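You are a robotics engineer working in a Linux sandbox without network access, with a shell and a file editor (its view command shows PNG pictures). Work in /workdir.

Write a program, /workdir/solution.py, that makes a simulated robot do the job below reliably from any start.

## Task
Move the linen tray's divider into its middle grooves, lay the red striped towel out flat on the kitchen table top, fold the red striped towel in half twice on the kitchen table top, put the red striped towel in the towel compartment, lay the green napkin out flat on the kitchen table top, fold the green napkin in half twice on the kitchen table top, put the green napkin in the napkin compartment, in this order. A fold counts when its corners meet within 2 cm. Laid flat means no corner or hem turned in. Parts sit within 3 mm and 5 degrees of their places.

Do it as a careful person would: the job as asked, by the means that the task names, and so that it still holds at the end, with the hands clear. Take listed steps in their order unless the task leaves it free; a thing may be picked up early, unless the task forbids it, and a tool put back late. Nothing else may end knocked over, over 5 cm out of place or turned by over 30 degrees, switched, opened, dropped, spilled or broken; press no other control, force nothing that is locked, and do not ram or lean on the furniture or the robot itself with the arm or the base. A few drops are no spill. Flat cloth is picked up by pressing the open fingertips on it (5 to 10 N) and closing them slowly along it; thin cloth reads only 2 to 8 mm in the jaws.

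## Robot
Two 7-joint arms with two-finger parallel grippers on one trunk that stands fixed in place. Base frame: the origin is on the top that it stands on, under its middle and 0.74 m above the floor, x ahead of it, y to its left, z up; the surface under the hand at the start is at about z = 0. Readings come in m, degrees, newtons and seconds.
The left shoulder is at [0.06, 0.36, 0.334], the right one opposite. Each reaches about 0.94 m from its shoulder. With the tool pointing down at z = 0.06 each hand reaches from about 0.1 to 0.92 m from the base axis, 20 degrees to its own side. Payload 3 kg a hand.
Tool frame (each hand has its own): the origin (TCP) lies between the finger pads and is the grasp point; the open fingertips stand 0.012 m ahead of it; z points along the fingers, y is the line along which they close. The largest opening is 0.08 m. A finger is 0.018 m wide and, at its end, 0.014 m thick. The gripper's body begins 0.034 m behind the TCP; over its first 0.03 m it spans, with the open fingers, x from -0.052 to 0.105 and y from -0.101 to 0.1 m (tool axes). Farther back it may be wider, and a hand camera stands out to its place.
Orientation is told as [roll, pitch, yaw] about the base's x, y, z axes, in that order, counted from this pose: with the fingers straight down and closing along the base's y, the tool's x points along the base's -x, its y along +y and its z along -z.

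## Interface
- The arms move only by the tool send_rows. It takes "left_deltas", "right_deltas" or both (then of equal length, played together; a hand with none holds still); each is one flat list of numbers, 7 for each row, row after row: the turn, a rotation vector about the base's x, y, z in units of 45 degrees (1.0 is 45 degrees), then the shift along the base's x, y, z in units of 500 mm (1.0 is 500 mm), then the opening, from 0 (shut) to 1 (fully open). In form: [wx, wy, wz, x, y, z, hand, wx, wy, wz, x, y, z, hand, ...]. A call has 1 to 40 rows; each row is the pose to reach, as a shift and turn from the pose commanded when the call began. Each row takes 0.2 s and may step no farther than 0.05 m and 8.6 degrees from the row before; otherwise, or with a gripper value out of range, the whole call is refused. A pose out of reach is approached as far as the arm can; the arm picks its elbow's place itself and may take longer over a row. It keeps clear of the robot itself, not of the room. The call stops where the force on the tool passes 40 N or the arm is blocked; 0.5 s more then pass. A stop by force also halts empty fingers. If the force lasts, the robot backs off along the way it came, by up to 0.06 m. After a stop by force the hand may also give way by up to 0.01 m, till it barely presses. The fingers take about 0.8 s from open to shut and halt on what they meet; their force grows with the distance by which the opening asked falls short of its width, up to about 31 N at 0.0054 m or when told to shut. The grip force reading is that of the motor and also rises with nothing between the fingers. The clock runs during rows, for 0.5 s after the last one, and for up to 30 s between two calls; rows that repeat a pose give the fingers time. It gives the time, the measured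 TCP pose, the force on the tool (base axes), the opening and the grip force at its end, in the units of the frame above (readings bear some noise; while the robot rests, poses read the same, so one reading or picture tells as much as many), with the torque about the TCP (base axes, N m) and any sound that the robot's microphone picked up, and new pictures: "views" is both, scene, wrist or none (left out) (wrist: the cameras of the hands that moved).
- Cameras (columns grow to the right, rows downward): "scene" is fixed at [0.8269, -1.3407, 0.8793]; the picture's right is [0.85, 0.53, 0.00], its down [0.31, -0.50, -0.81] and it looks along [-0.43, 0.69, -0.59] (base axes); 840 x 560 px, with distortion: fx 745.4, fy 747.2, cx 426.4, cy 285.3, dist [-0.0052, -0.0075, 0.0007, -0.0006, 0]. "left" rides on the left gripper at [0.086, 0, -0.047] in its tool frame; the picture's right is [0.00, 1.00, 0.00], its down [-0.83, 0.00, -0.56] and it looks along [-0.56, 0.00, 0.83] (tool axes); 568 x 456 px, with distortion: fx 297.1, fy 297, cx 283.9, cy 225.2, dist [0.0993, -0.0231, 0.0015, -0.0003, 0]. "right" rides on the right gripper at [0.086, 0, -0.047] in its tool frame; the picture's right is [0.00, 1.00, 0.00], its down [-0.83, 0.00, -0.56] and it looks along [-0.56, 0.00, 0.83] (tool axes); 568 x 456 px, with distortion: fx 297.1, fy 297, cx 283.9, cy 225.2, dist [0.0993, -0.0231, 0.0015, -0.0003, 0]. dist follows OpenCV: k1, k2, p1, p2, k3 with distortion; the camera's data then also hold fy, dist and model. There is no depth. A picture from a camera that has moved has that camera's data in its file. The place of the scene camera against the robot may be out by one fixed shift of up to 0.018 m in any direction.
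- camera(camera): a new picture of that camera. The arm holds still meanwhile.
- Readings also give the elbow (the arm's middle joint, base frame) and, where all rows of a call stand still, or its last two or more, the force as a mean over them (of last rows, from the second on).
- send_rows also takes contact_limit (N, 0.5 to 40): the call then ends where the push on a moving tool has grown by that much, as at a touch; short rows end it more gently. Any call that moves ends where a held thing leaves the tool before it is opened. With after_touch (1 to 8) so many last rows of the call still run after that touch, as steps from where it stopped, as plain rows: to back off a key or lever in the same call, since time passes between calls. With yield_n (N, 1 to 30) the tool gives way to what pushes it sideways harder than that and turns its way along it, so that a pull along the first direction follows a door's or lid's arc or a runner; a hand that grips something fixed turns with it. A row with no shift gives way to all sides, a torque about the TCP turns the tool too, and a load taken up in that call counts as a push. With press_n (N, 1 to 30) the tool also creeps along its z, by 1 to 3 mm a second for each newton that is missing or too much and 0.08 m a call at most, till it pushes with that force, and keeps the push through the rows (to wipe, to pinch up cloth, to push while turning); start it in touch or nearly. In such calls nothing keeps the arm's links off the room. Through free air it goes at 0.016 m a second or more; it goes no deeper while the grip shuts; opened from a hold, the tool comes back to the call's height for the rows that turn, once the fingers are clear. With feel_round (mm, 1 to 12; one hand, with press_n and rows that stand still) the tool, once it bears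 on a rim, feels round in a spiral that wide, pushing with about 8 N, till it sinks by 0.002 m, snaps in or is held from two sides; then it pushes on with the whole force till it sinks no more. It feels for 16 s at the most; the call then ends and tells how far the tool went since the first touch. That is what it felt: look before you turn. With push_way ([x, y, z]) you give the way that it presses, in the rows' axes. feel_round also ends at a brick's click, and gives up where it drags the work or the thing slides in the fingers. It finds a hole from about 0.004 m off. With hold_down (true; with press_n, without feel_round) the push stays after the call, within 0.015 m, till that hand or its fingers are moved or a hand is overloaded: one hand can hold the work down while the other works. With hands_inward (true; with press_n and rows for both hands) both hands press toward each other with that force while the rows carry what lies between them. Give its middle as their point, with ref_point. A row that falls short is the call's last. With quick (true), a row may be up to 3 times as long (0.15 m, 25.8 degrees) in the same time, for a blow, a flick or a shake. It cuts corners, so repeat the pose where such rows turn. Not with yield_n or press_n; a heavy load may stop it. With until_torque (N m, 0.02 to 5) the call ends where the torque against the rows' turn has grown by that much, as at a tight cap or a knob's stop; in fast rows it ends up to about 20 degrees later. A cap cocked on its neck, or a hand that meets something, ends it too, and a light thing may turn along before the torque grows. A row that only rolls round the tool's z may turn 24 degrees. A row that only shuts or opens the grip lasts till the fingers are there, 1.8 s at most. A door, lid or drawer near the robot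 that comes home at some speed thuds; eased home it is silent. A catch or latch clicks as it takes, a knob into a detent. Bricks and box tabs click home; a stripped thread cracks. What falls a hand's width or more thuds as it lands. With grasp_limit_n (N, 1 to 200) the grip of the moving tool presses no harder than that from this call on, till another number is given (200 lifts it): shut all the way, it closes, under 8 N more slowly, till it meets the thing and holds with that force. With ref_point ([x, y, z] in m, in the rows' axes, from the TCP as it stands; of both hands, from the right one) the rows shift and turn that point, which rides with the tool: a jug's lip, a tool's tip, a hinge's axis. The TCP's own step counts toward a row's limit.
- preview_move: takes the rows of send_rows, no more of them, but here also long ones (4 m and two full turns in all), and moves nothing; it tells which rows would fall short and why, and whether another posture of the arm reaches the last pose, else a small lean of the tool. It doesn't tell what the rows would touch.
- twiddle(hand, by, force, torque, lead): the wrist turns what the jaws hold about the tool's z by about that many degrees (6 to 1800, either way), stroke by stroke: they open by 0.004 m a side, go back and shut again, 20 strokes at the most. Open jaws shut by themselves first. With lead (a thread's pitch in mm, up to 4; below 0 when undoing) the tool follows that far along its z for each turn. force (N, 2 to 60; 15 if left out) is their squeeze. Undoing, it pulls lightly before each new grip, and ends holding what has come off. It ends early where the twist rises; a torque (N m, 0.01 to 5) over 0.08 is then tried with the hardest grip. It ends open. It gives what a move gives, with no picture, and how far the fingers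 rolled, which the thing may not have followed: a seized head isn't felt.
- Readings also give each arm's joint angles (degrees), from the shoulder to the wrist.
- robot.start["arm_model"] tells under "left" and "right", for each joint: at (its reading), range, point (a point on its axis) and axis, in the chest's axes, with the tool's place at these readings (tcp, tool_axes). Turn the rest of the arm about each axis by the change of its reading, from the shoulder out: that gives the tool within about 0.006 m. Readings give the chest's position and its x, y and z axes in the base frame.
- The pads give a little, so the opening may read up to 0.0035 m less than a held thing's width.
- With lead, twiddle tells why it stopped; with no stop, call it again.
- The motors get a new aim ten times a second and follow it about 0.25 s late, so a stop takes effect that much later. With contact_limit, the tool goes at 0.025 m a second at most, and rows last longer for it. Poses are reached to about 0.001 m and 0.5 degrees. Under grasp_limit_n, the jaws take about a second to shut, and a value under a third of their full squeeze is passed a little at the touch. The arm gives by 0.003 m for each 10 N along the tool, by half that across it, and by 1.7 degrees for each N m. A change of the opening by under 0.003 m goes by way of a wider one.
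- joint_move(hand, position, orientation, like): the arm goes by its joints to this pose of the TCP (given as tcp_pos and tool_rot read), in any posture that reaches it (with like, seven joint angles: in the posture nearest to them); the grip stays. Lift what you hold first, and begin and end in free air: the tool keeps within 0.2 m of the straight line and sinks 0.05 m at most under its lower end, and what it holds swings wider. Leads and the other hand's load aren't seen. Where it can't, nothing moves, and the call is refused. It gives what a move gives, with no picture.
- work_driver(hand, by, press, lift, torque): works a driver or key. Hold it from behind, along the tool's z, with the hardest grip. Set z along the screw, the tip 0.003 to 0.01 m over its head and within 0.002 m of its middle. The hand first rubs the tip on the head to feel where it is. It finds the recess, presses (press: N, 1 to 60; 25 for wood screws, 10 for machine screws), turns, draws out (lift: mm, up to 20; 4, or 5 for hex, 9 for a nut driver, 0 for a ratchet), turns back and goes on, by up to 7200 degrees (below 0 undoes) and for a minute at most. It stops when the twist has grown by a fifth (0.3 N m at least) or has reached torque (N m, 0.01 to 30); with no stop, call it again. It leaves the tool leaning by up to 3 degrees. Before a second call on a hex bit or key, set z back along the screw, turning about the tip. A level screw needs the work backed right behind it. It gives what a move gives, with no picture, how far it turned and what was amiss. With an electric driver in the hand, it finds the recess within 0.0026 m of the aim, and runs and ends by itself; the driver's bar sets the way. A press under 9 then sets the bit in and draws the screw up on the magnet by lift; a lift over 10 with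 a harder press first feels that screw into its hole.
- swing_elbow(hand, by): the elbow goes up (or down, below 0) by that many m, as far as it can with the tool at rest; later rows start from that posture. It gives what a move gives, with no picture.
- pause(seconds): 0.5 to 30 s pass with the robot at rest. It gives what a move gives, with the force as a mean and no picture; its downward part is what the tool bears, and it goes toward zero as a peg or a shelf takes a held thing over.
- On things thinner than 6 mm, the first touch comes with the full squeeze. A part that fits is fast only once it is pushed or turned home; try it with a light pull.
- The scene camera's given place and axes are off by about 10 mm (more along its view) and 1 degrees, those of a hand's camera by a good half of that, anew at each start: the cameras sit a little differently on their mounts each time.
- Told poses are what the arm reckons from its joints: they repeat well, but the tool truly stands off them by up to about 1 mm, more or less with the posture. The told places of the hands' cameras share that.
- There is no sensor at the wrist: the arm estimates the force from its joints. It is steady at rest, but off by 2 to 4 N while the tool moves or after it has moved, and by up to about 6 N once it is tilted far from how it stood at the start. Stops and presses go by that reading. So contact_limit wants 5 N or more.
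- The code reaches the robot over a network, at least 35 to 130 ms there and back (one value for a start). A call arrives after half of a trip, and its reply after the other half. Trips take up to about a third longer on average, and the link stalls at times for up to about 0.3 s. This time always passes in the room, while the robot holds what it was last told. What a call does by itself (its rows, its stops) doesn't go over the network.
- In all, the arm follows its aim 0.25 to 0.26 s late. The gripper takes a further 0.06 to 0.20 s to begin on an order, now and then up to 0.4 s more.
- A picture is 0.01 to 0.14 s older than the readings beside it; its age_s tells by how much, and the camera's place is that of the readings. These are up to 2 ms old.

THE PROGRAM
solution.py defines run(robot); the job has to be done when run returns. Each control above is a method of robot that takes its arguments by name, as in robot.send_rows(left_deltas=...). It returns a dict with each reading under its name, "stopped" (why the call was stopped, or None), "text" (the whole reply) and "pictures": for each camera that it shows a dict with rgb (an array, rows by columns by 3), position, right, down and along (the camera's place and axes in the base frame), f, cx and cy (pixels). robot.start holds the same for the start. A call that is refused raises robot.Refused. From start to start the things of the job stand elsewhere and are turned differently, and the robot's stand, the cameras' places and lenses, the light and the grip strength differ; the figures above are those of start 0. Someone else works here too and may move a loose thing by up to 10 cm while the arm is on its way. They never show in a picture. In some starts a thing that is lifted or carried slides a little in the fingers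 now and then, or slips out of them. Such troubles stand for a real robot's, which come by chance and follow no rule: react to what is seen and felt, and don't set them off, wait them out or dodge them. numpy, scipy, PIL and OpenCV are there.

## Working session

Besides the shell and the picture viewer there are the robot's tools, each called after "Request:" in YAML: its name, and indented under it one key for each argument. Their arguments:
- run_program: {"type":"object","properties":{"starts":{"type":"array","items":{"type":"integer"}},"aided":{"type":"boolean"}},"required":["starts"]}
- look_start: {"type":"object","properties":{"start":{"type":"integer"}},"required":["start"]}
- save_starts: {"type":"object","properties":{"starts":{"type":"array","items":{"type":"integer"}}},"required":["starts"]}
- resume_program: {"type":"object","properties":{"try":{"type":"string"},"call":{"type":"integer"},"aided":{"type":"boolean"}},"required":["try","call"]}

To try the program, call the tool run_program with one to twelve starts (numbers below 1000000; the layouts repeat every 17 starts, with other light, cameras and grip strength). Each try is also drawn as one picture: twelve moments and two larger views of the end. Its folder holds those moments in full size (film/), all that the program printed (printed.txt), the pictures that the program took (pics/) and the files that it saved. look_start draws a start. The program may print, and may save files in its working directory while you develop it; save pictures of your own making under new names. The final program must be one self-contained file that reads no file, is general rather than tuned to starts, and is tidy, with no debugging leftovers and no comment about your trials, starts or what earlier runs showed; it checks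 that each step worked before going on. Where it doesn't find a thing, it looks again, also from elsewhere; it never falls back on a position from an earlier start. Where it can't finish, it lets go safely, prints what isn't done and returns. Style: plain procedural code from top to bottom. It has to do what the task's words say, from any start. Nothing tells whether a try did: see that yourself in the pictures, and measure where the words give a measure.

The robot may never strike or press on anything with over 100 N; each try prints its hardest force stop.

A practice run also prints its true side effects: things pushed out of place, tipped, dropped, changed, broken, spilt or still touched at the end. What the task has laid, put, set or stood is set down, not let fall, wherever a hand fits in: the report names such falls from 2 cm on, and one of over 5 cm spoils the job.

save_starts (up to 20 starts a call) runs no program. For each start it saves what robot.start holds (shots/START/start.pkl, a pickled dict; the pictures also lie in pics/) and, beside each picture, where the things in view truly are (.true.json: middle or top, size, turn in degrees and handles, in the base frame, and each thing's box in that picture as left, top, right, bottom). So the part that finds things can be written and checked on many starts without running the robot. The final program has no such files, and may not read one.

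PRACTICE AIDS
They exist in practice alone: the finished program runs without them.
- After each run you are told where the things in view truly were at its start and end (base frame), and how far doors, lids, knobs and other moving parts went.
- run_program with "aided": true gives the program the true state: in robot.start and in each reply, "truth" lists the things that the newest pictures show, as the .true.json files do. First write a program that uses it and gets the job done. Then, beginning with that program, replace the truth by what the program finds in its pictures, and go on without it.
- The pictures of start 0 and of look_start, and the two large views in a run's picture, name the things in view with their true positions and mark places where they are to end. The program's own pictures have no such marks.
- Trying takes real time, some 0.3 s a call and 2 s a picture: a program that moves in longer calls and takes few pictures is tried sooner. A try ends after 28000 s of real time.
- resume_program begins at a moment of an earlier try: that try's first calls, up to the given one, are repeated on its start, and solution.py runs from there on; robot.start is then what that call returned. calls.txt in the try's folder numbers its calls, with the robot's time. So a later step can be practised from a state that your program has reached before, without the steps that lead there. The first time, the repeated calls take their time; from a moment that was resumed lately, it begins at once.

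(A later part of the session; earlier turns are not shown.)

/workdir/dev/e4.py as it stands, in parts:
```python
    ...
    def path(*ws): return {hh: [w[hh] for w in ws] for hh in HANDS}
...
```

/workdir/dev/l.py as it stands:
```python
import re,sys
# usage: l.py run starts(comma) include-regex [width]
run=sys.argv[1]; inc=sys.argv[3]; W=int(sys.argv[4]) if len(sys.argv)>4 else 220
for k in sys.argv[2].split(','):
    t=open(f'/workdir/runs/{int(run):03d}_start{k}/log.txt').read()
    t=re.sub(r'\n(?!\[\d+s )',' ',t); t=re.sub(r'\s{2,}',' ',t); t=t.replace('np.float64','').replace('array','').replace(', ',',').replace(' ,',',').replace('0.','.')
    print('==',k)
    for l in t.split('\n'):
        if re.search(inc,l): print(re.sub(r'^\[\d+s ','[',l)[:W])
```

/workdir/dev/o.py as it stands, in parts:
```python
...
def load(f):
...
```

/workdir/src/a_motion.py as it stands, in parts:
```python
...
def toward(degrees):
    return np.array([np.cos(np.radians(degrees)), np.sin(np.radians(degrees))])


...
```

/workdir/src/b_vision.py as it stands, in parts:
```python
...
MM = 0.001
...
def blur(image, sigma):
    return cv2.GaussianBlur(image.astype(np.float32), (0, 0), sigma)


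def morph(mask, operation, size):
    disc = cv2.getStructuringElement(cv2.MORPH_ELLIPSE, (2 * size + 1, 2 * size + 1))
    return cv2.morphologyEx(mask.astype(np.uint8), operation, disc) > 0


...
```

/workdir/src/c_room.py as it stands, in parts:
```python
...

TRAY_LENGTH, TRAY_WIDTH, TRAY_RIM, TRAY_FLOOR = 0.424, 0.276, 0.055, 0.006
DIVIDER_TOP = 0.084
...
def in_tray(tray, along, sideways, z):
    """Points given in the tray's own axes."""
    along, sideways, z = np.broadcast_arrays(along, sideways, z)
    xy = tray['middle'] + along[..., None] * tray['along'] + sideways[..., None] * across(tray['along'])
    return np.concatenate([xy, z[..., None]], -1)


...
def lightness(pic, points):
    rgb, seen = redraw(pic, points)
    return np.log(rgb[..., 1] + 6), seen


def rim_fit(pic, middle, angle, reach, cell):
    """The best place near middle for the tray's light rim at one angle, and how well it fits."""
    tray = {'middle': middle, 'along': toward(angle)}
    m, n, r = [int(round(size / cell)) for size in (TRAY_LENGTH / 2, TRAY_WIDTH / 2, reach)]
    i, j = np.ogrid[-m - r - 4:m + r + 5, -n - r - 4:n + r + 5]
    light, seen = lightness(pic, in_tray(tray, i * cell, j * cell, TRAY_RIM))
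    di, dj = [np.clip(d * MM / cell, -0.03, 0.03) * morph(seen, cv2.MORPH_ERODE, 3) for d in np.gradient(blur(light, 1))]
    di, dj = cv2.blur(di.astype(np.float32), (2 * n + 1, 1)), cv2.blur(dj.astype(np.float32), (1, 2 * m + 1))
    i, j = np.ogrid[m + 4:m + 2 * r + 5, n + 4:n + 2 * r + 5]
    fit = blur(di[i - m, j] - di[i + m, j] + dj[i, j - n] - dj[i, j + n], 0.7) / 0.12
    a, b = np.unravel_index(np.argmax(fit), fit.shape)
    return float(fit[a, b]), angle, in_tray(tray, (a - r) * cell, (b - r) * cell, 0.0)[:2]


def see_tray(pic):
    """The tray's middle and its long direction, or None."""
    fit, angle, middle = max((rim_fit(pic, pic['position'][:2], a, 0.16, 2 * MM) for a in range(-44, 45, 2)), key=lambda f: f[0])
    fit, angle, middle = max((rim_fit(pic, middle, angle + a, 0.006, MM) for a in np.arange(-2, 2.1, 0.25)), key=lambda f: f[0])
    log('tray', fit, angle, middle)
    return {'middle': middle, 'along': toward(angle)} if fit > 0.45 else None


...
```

```bash
cd /workdir; python3 dev/l.py 006 5,11 'tray|groove|divider|div|seat|!!|Trace' 330 | cut -c1-330 | head -40; python3 dev/l.py 006 1,2,3,4,6,7,8,9,10 'seat|div grip|groove|tray' 60 | tr '\n' ' ' | sed 's/==/\n==/g' | cut -c1-900
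```

```text
== 5
[17.0 c12] tray .6401 .5 [.3176,-.0978]
[17.0 c12] groove .0131 .0107
[17.0 c12] divider [-.077,-.071] 1.4306
[2.0 c14] divider edge -.0748 6.8895
[22.8 c16] div grip L [.243,-.099,.067] [0,0,-89] F[0,-1,1] w.0057 g43 q[46,22,19,137,-18,22,-7]
[24.8 c17] !! stopped in row 4 (left hand): the held thing left the tool; the commanded pose is now the measured one [] L [.242,-.098,.125] [0,0,-89] F[0,0,1] w.0 g30 q[42,13,24,138,-11,29,-13]
[24.8 c17] Traceback (most recent call last): File "solution.py",line 1337,in run set_divider() ~~~~~~~~~~~^^ File "solution.py",line 818,in set_divider go('left',way(at(tcp('left'),.125),lean=(0,0)),step=.015) ~~^^^^^^^^^^^^^^^^^^^^^^^^^^^^^^^^^^^^^^^^^^^^^^^^^^^^^^^^^^^^^^ File "solution.py",line 248,in go move(**{hand: points
== 11
[15.6 c12] tray .7393 .0 [.3533,-.0975]
[15.6 c12] groove .0005 .7069
[15.6 c12] groove -.0004 .2756
[15.6 c12] divider [-.113,-.097] 1.7961
[18.5 c14] divider edge -.1099 7.883
[21.0 c16] div grip L [.243,-.098,.068] [0,0,-89] F[-1,0,0] w.0054 g40 q[52,21,14,137,-13,22,-11]
[23.2 c18] !! stopped in row 2 (left hand): the held thing left the tool; the commanded pose is now the measured one [] L [.243,-.098,.125] [0,0,-89] F[0,-2,1] w.0 g28 q[49,12,18,138,-8,29,-15]
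[23.2 c18] Traceback (most recent call last): File "solution.py",line 1337,in run set_divider() ~~~~~~~~~~~^^ File "solution.py",line 819,in set_divider seat_divider(tray,(exact - rough,.0)) ~~~~~~~~~~~~^^^^^^^^^^^^^^^^^^^^^^^^^^^^ File "solution.py",line 788,in seat_divider go('left',way(at(tcp('left'),.125),lean=(0,0)),way(at(

== 1 [16.9 c12] tray .6087 .25 [.3535,-.098] [16.9 c12] groove .0003 .6605 [16.9 c12] groove .0012 .2608 [23.3 c16] div grip L [.244,-.098,.068] [0,0,-90] F[0,0,-1]  [29.8 c19] seat 0 0 L [.353,-.098,.068] [0,0,-90] F[0,0,1] w [33.7 c23] tray .6457 .25 [.354,-.0979] [33.7 c23] groove -.0083 .1357 [33.7 c23] groove .0071 .1007 [261.8 c155] tray .6004 .0 [.3546,-.0979] [318.3 c181] tray .6519 .25 [.3537,-.0978] 
== 2 [15.4 c12] tray .8183 .0 [.3546,-.0965] [15.4 c12] groove -.0005 .7982 [15.4 c12] groove -.0005 .2471 [2.4 c16] div grip L [.243,-.097,.068] [0,0,-89] F[-1,-1,0]  [26.6 c19] seat 0 0 L [.353,-.096,.068] [0,0,-90] F[0,0,-1]  [3.3 c23] tray .784 .0 [.3531,-.0948] [3.3 c23] groove -.0104 .2304 [3.3 c23] groove -.0078 .1113 
== 3 [16.2 c12] tray .6381 .25 [.3551,-.0969] [16.2 c12] groove -.0007 .6531 [16.2 c12] groove -.0008 .2073 [22.2 c16] div grip L [.244,-.097,.068] [0,0,-89] F[-1,0,1]  [28.4 c19] seat 0 0 L [.353,-.098,.068] [0,0,-89] F[0,0,2] w [32.2 c23] tray .6663 .25 [.3545,-.0966] [32.2 c23] groove -.0112 .2132 [32.2 c23] groove .0065 .0937 
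== 4 [17.8 c12] tray .7053 .25 [.3534,-.0961] [17.8 c12] groove -.0002 .6345 [17.8 c12] groove -.0008 .2403 [24.2 c16] div grip L [.243,-.096,.068] [0,0,-89] F[0,0,1] w [3.6 c19] seat 0 0 L [.352,-.097,.068] [0,0,-89] F[0,1,1] w. [34.6 c23] tray .7485 .25 [.3518,-.0943] [34.6 c23] groove -.0103 .177 [34.6 c23] groove .0062 .1215 [39.5 c27] tray .7245 .25 [.3538,-.0951] [39.5 c27] groove -.0116 .1695 [39.5 c27] groove -.0083 .0798 
== 6 [16.6 c12] tray .7326 -.25 [.3539,-.0959] [16.6 c12] groove .0 .9078 [16.6 c12] groove -.0005 .2725 [22.8 c16] div grip L [.243,-.096,.068] [0,0,-89] F[0,0,0] w [29.0 c19] seat 0 0 L [.352,-.096,.068] [0,0,-90] F[0,0,1] w [32.8 c23] tray .7678 -.25 [.3545,-.0946] [32.8 c23] groove -.0105 .137 [32.8 c23] groove -.0079 .0963 
== 7 [16.7 c12] tray .6969 .25 [.353,-.097] [16.7 c12] groove -.0006 .62 [16.7 c12] groove -.0007 .2763 [21.6 c16] div grip L [.242,-.098,.068] [0,0,-89] F[0,0,0] w [27.8 c19] seat 0 0 L [.352,-.097,.067] [0,0,-89] F[0,0,-1]  [31.6 c23] tray .7239 .25 [.3524,-.0973] [31.6 c23] groove -.0108 .2998 [31.6 c23] groove .0044 .2132 [37.2 c28] tray .7141 .25 [.3523,-.0966] [37.2 c28] groove -.012 .1796 [37.2 c28] groove .0045 .149 [42.5 c32] tray .7237 .0 [.3518,-.0968] [42.5 c32] groove -.013 .0679 
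== 8 [17.0 c12] tray .6982 .0 [.3547,-.0967] [17.0 c12] groove .0006 .7287 [17.0 c12] groove -.0006 .2534 [23.3 c16] div grip L [.244,-.098,.066] [0,0,-90] F[0,-1,0]  [27.8 c19] seat 0 0 L [.355,-.097,.114] [0,0,-90] F[1,-3,-1] [3.3 c21] seat 1 0 L [.355,-.096,.114] [0,0,-90] F[0,0,0] w. [34.0 c23] seat -1 0 L [.354,-.097,.084] [0,0,-90] F[1,-1,0] [35.3 c24] seat -1 0 L [.354,-.097,.067] [0,0,-90] F[0,-4,3] [39.3 c28] tray .6966 .0 [.3547,-.0966] [39.3 c28] groove -.0097 .2544 [39.3 c28] groove -.0087 .1202 
== 9 [16.6 c12] tray .7042 -.25 [.3526,-.0964] [16.6 c12] groove .0008 .7404 [16.6 c12] groove -.0004 .2423 [23.5 c16] div grip L [.244,-.096,.069] [0,0,-90] F[0,0,-2]  [29.7 c19] seat 0 0 L [.353,-.097,.068] [0,0,-90] F[0,0,-1]  [33.5 c23] tray .7091 -.25 [.3534,-.0961] [33.5 c23] groove -.0066 .1709 [33.5 c23] groove -.0071 .1678 
== 10 [16.0 c12] tray .7024 .0 [.3533,-.0967] [16.0 c12] groove -.0004 .7504 [16.0 c12] groove -.0004 .2523 [21.2 c16] div grip L [.242,-.097,.067] [0,0,-90] F[1,1,2] w [27.4 c19] seat 0 0 L [.352,-.096,.068] [0,0,-90] F[-2,0,1]  [31.0 c23] tray .7337 .0 [.3523,-.0964] [31.0 c23] groove -.0109 .1771 [31.0 c23] groove .0062 .1266 [35.9 c27] tray .7584 .0 [.3525,-.0969] [35.9 c27] groove -.0086 .1307 [35.9 c27] groove -.0081 .0899 
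```

```bash
cd /workdir; python3 - <<'E'
import cv2,glob,numpy as np
ims=[]
for s in (0,5,11):
    fs=sorted(glob.glob(f'runs/006_start{s}/film/*'))
    print(fs[-3:],len(fs))
    for f in (fs[7],fs[9],fs[11]):
        im=cv2.imread(f); h,w=im.shape[:2]
        ims.append(cv2.resize(im[int(h*.1):int(h*.65),int(w*.4):int(w*.9)],(420,308)))
cv2.imwrite('tmp/m.jpg',np.vstack([np.hstack(ims[i:i+3]) for i in (0,3,6)]))
E
```

```text
['runs/006_start0/film/09_90s.png', 'runs/006_start0/film/10_96s.png', 'runs/006_start0/film/11_106s.png'] 12
['runs/006_start5/film/09_23s.png', 'runs/006_start5/film/10_25s.png', 'runs/006_start5/film/11_25s.png'] 12
['runs/006_start11/film/09_21s.png', 'runs/006_start11/film/10_23s.png', 'runs/006_start11/film/11_23s.png'] 12
```

View /workdir/tmp/m.jpg

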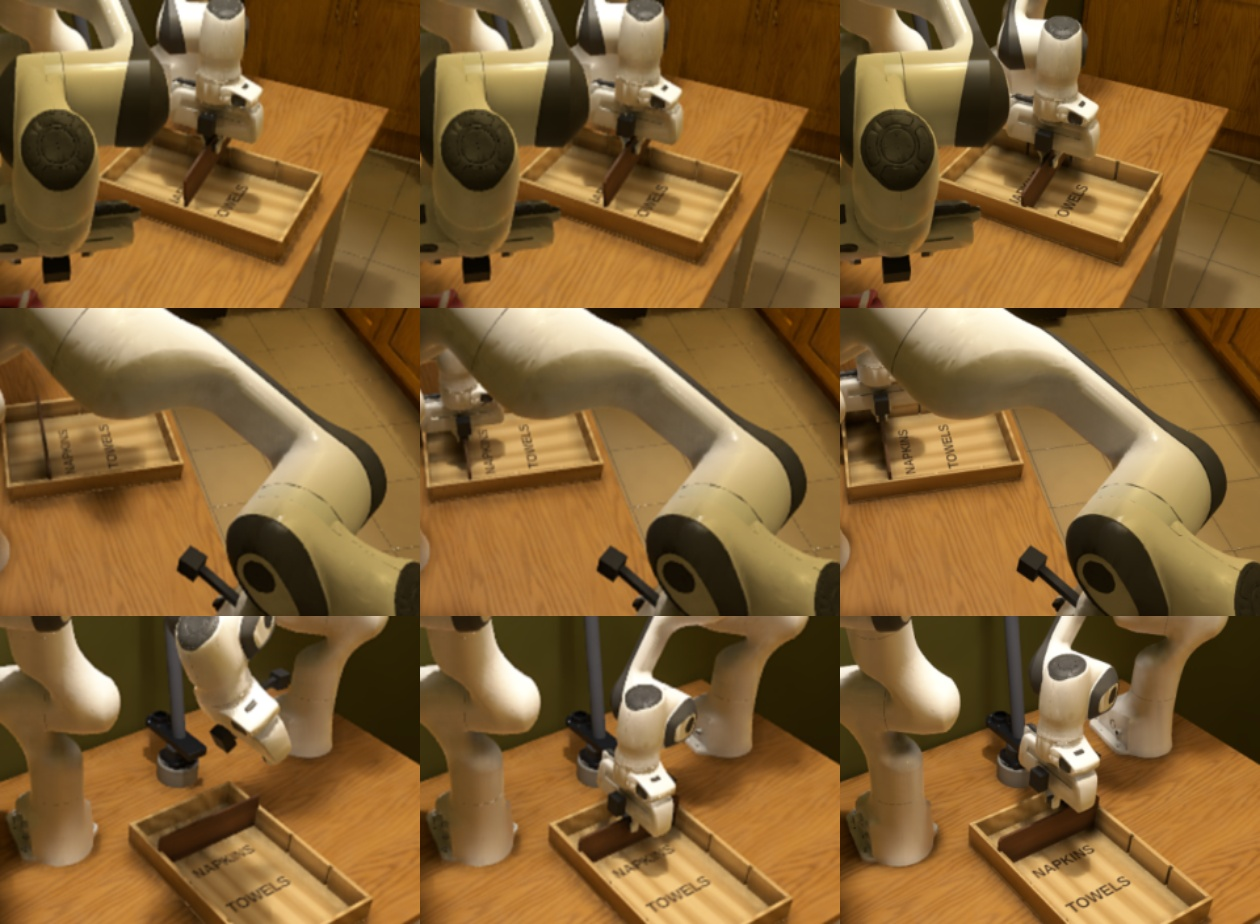

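```bash
cd /workdir; ls runs/00[456]*/s*_left_tray.pkl | wc -l; python3 dev/o.py raw 3 500 runs/006_start5/s008_left_tray.pkl runs/006_start1/s008_left_tray.pkl runs/006_start1/s0*_left_tray.pkl runs/006_start7/s010_left_tray.pkl; ls runs/006_start1/*tray.pkl
```

```text
27
runs/006_start1/s008_left_tray.pkl
runs/006_start1/s010_left_tray.pkl
runs/006_start1/s043_left_tray.pkl
runs/006_start1/s048_left_tray.pkl
```

View /workdir/tmp/m.jpg

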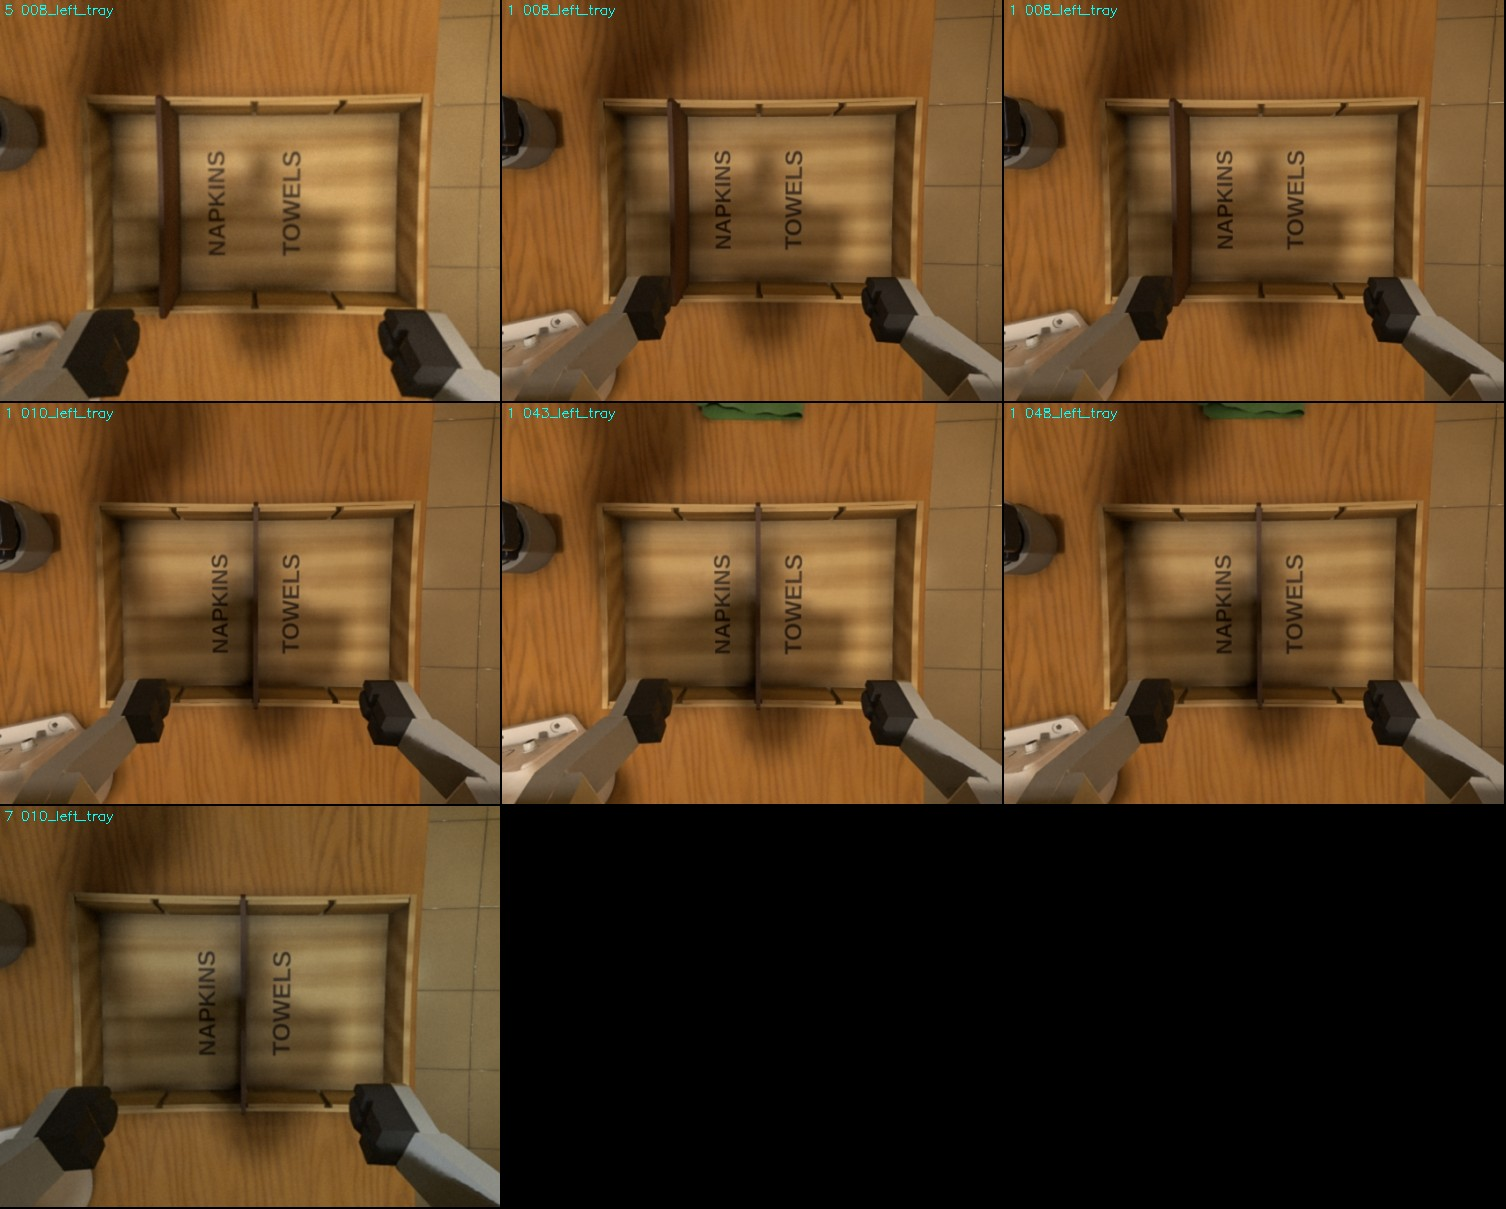

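```bash
cd /workdir; cp -r src tmp/src_v6; python3 - <<'E'
import re
s=open('src/c_room.py').read()
a=s.index('def rim_fit'); b=s.index('def see_tray')
s=s[:a]+'''def rim_fit(pic, middle, angle, reach, cell):
    """The best place near middle for the tray's rim, a light band on all four sides, at one angle, and how well it fits."""
    tray = {'middle': middle, 'along': toward(angle)}
    m, n, r, w = [int(round(size / cell)) for size in (TRAY_LENGTH / 2, TRAY_WIDTH / 2, reach, TRAY_WALL)]
    i, j = np.ogrid[-m - r - 4:m + r + 5, -n - r - 4:n + r + 5]
    light, seen = lightness(pic, in_tray(tray, i * cell, j * cell, TRAY_RIM))
    di, dj = [np.clip(d * MM / cell, -0.03, 0.03) * morph(seen, cv2.MORPH_ERODE, 3) for d in np.gradient(blur(light, 1))]
    di, dj = cv2.blur(di.astype(np.float32), (2 * n + 1, 1)), cv2.blur(dj.astype(np.float32), (1, 2 * m + 1))
    i, j = np.ogrid[m + 4:m + 2 * r + 5, n + 4:n + 2 * r + 5]
    sides = [di[i - m, j] - di[i - m + w, j], di[i + m - w, j] - di[i + m, j],
             dj[i, j - n] - dj[i, j - n + w], dj[i, j + n - w] - dj[i, j + n]]
    fit = blur(np.prod(np.maximum(sides, 0.001), axis=0) ** 0.25, 0.7) / 0.06
    a, b = np.unravel_index(np.argmax(fit), fit.shape)
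    return float(fit[a, b]), angle, in_tray(tray, (a - r) * cell, (b - r) * cell, 0.0)[:2]


'''+s[b:]
s=s.replace("TRAY_LENGTH, TRAY_WIDTH, TRAY_RIM, TRAY_FLOOR = 0.424, 0.276, 0.055, 0.006","TRAY_LENGTH, TRAY_WIDTH, TRAY_WALL, TRAY_RIM, TRAY_FLOOR = 0.424, 0.276, 0.011, 0.055, 0.006")
open('src/c_room.py','w').write(s)
E
cat > tmp/t.py <<'E'
import sys; sys.path.insert(0,'dev')
import o
from o import *
fs=sorted(glob.glob('runs/006*/s*_left_tray.pkl'))
for w in (0.006,0.008,0.011):
  o.TRAY_WALL=w; out=[]
  for f in fs:
    d=load(f); L=[]; o.log=lambda *a:L.append(a)
    t=see_tray(d['pic']); tt=[x for x in d['truth'] if x['name']=='linen tray']
    out.append((L[0][1],L[0][2],*(L[0][3]-tt[0]['centre'][:2])*1000))
  out=np.array(out); print(w,'fit',out[:,0].min().round(2),out[:,0].mean().round(2),'ang',abs(out[:,1]).max(),'err',out[:,2:].mean(0).round(1),abs(out[:,2:]).max(0).round(1))
  for f in glob.glob('runs/006_start[12]/s001_left_cal.pkl')+glob.glob('runs/006_start[12]/s007*.pkl'):
    S0=dict(S); d=load(f); L=[]; see_tray(d['pic']); print('   none',round(L[0][1],2),end='')
  print()
E
time python3 tmp/t.py
```

```text
0.006 fit 0.3 0.52 ang 1.0 err [0.5 0.6] [2.1 3.7]
   none 0.11   none 0.12   none 0.12   none 0.14
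0.008 fit 0.47 0.68 ang 0.5 err [ 0.6 -0.1] [2.7 2. ]
   none 0.14   none 0.1   none 0.14   none 0.16
0.011 fit 0.63 0.68 ang 0.25 err [0.3 0.3] [1.7 2.7]
   none 0.14   none 0.11   none 0.12   none 0.12
real	1m33.838s
user	1m0.909s
sys	0m28.746s
```

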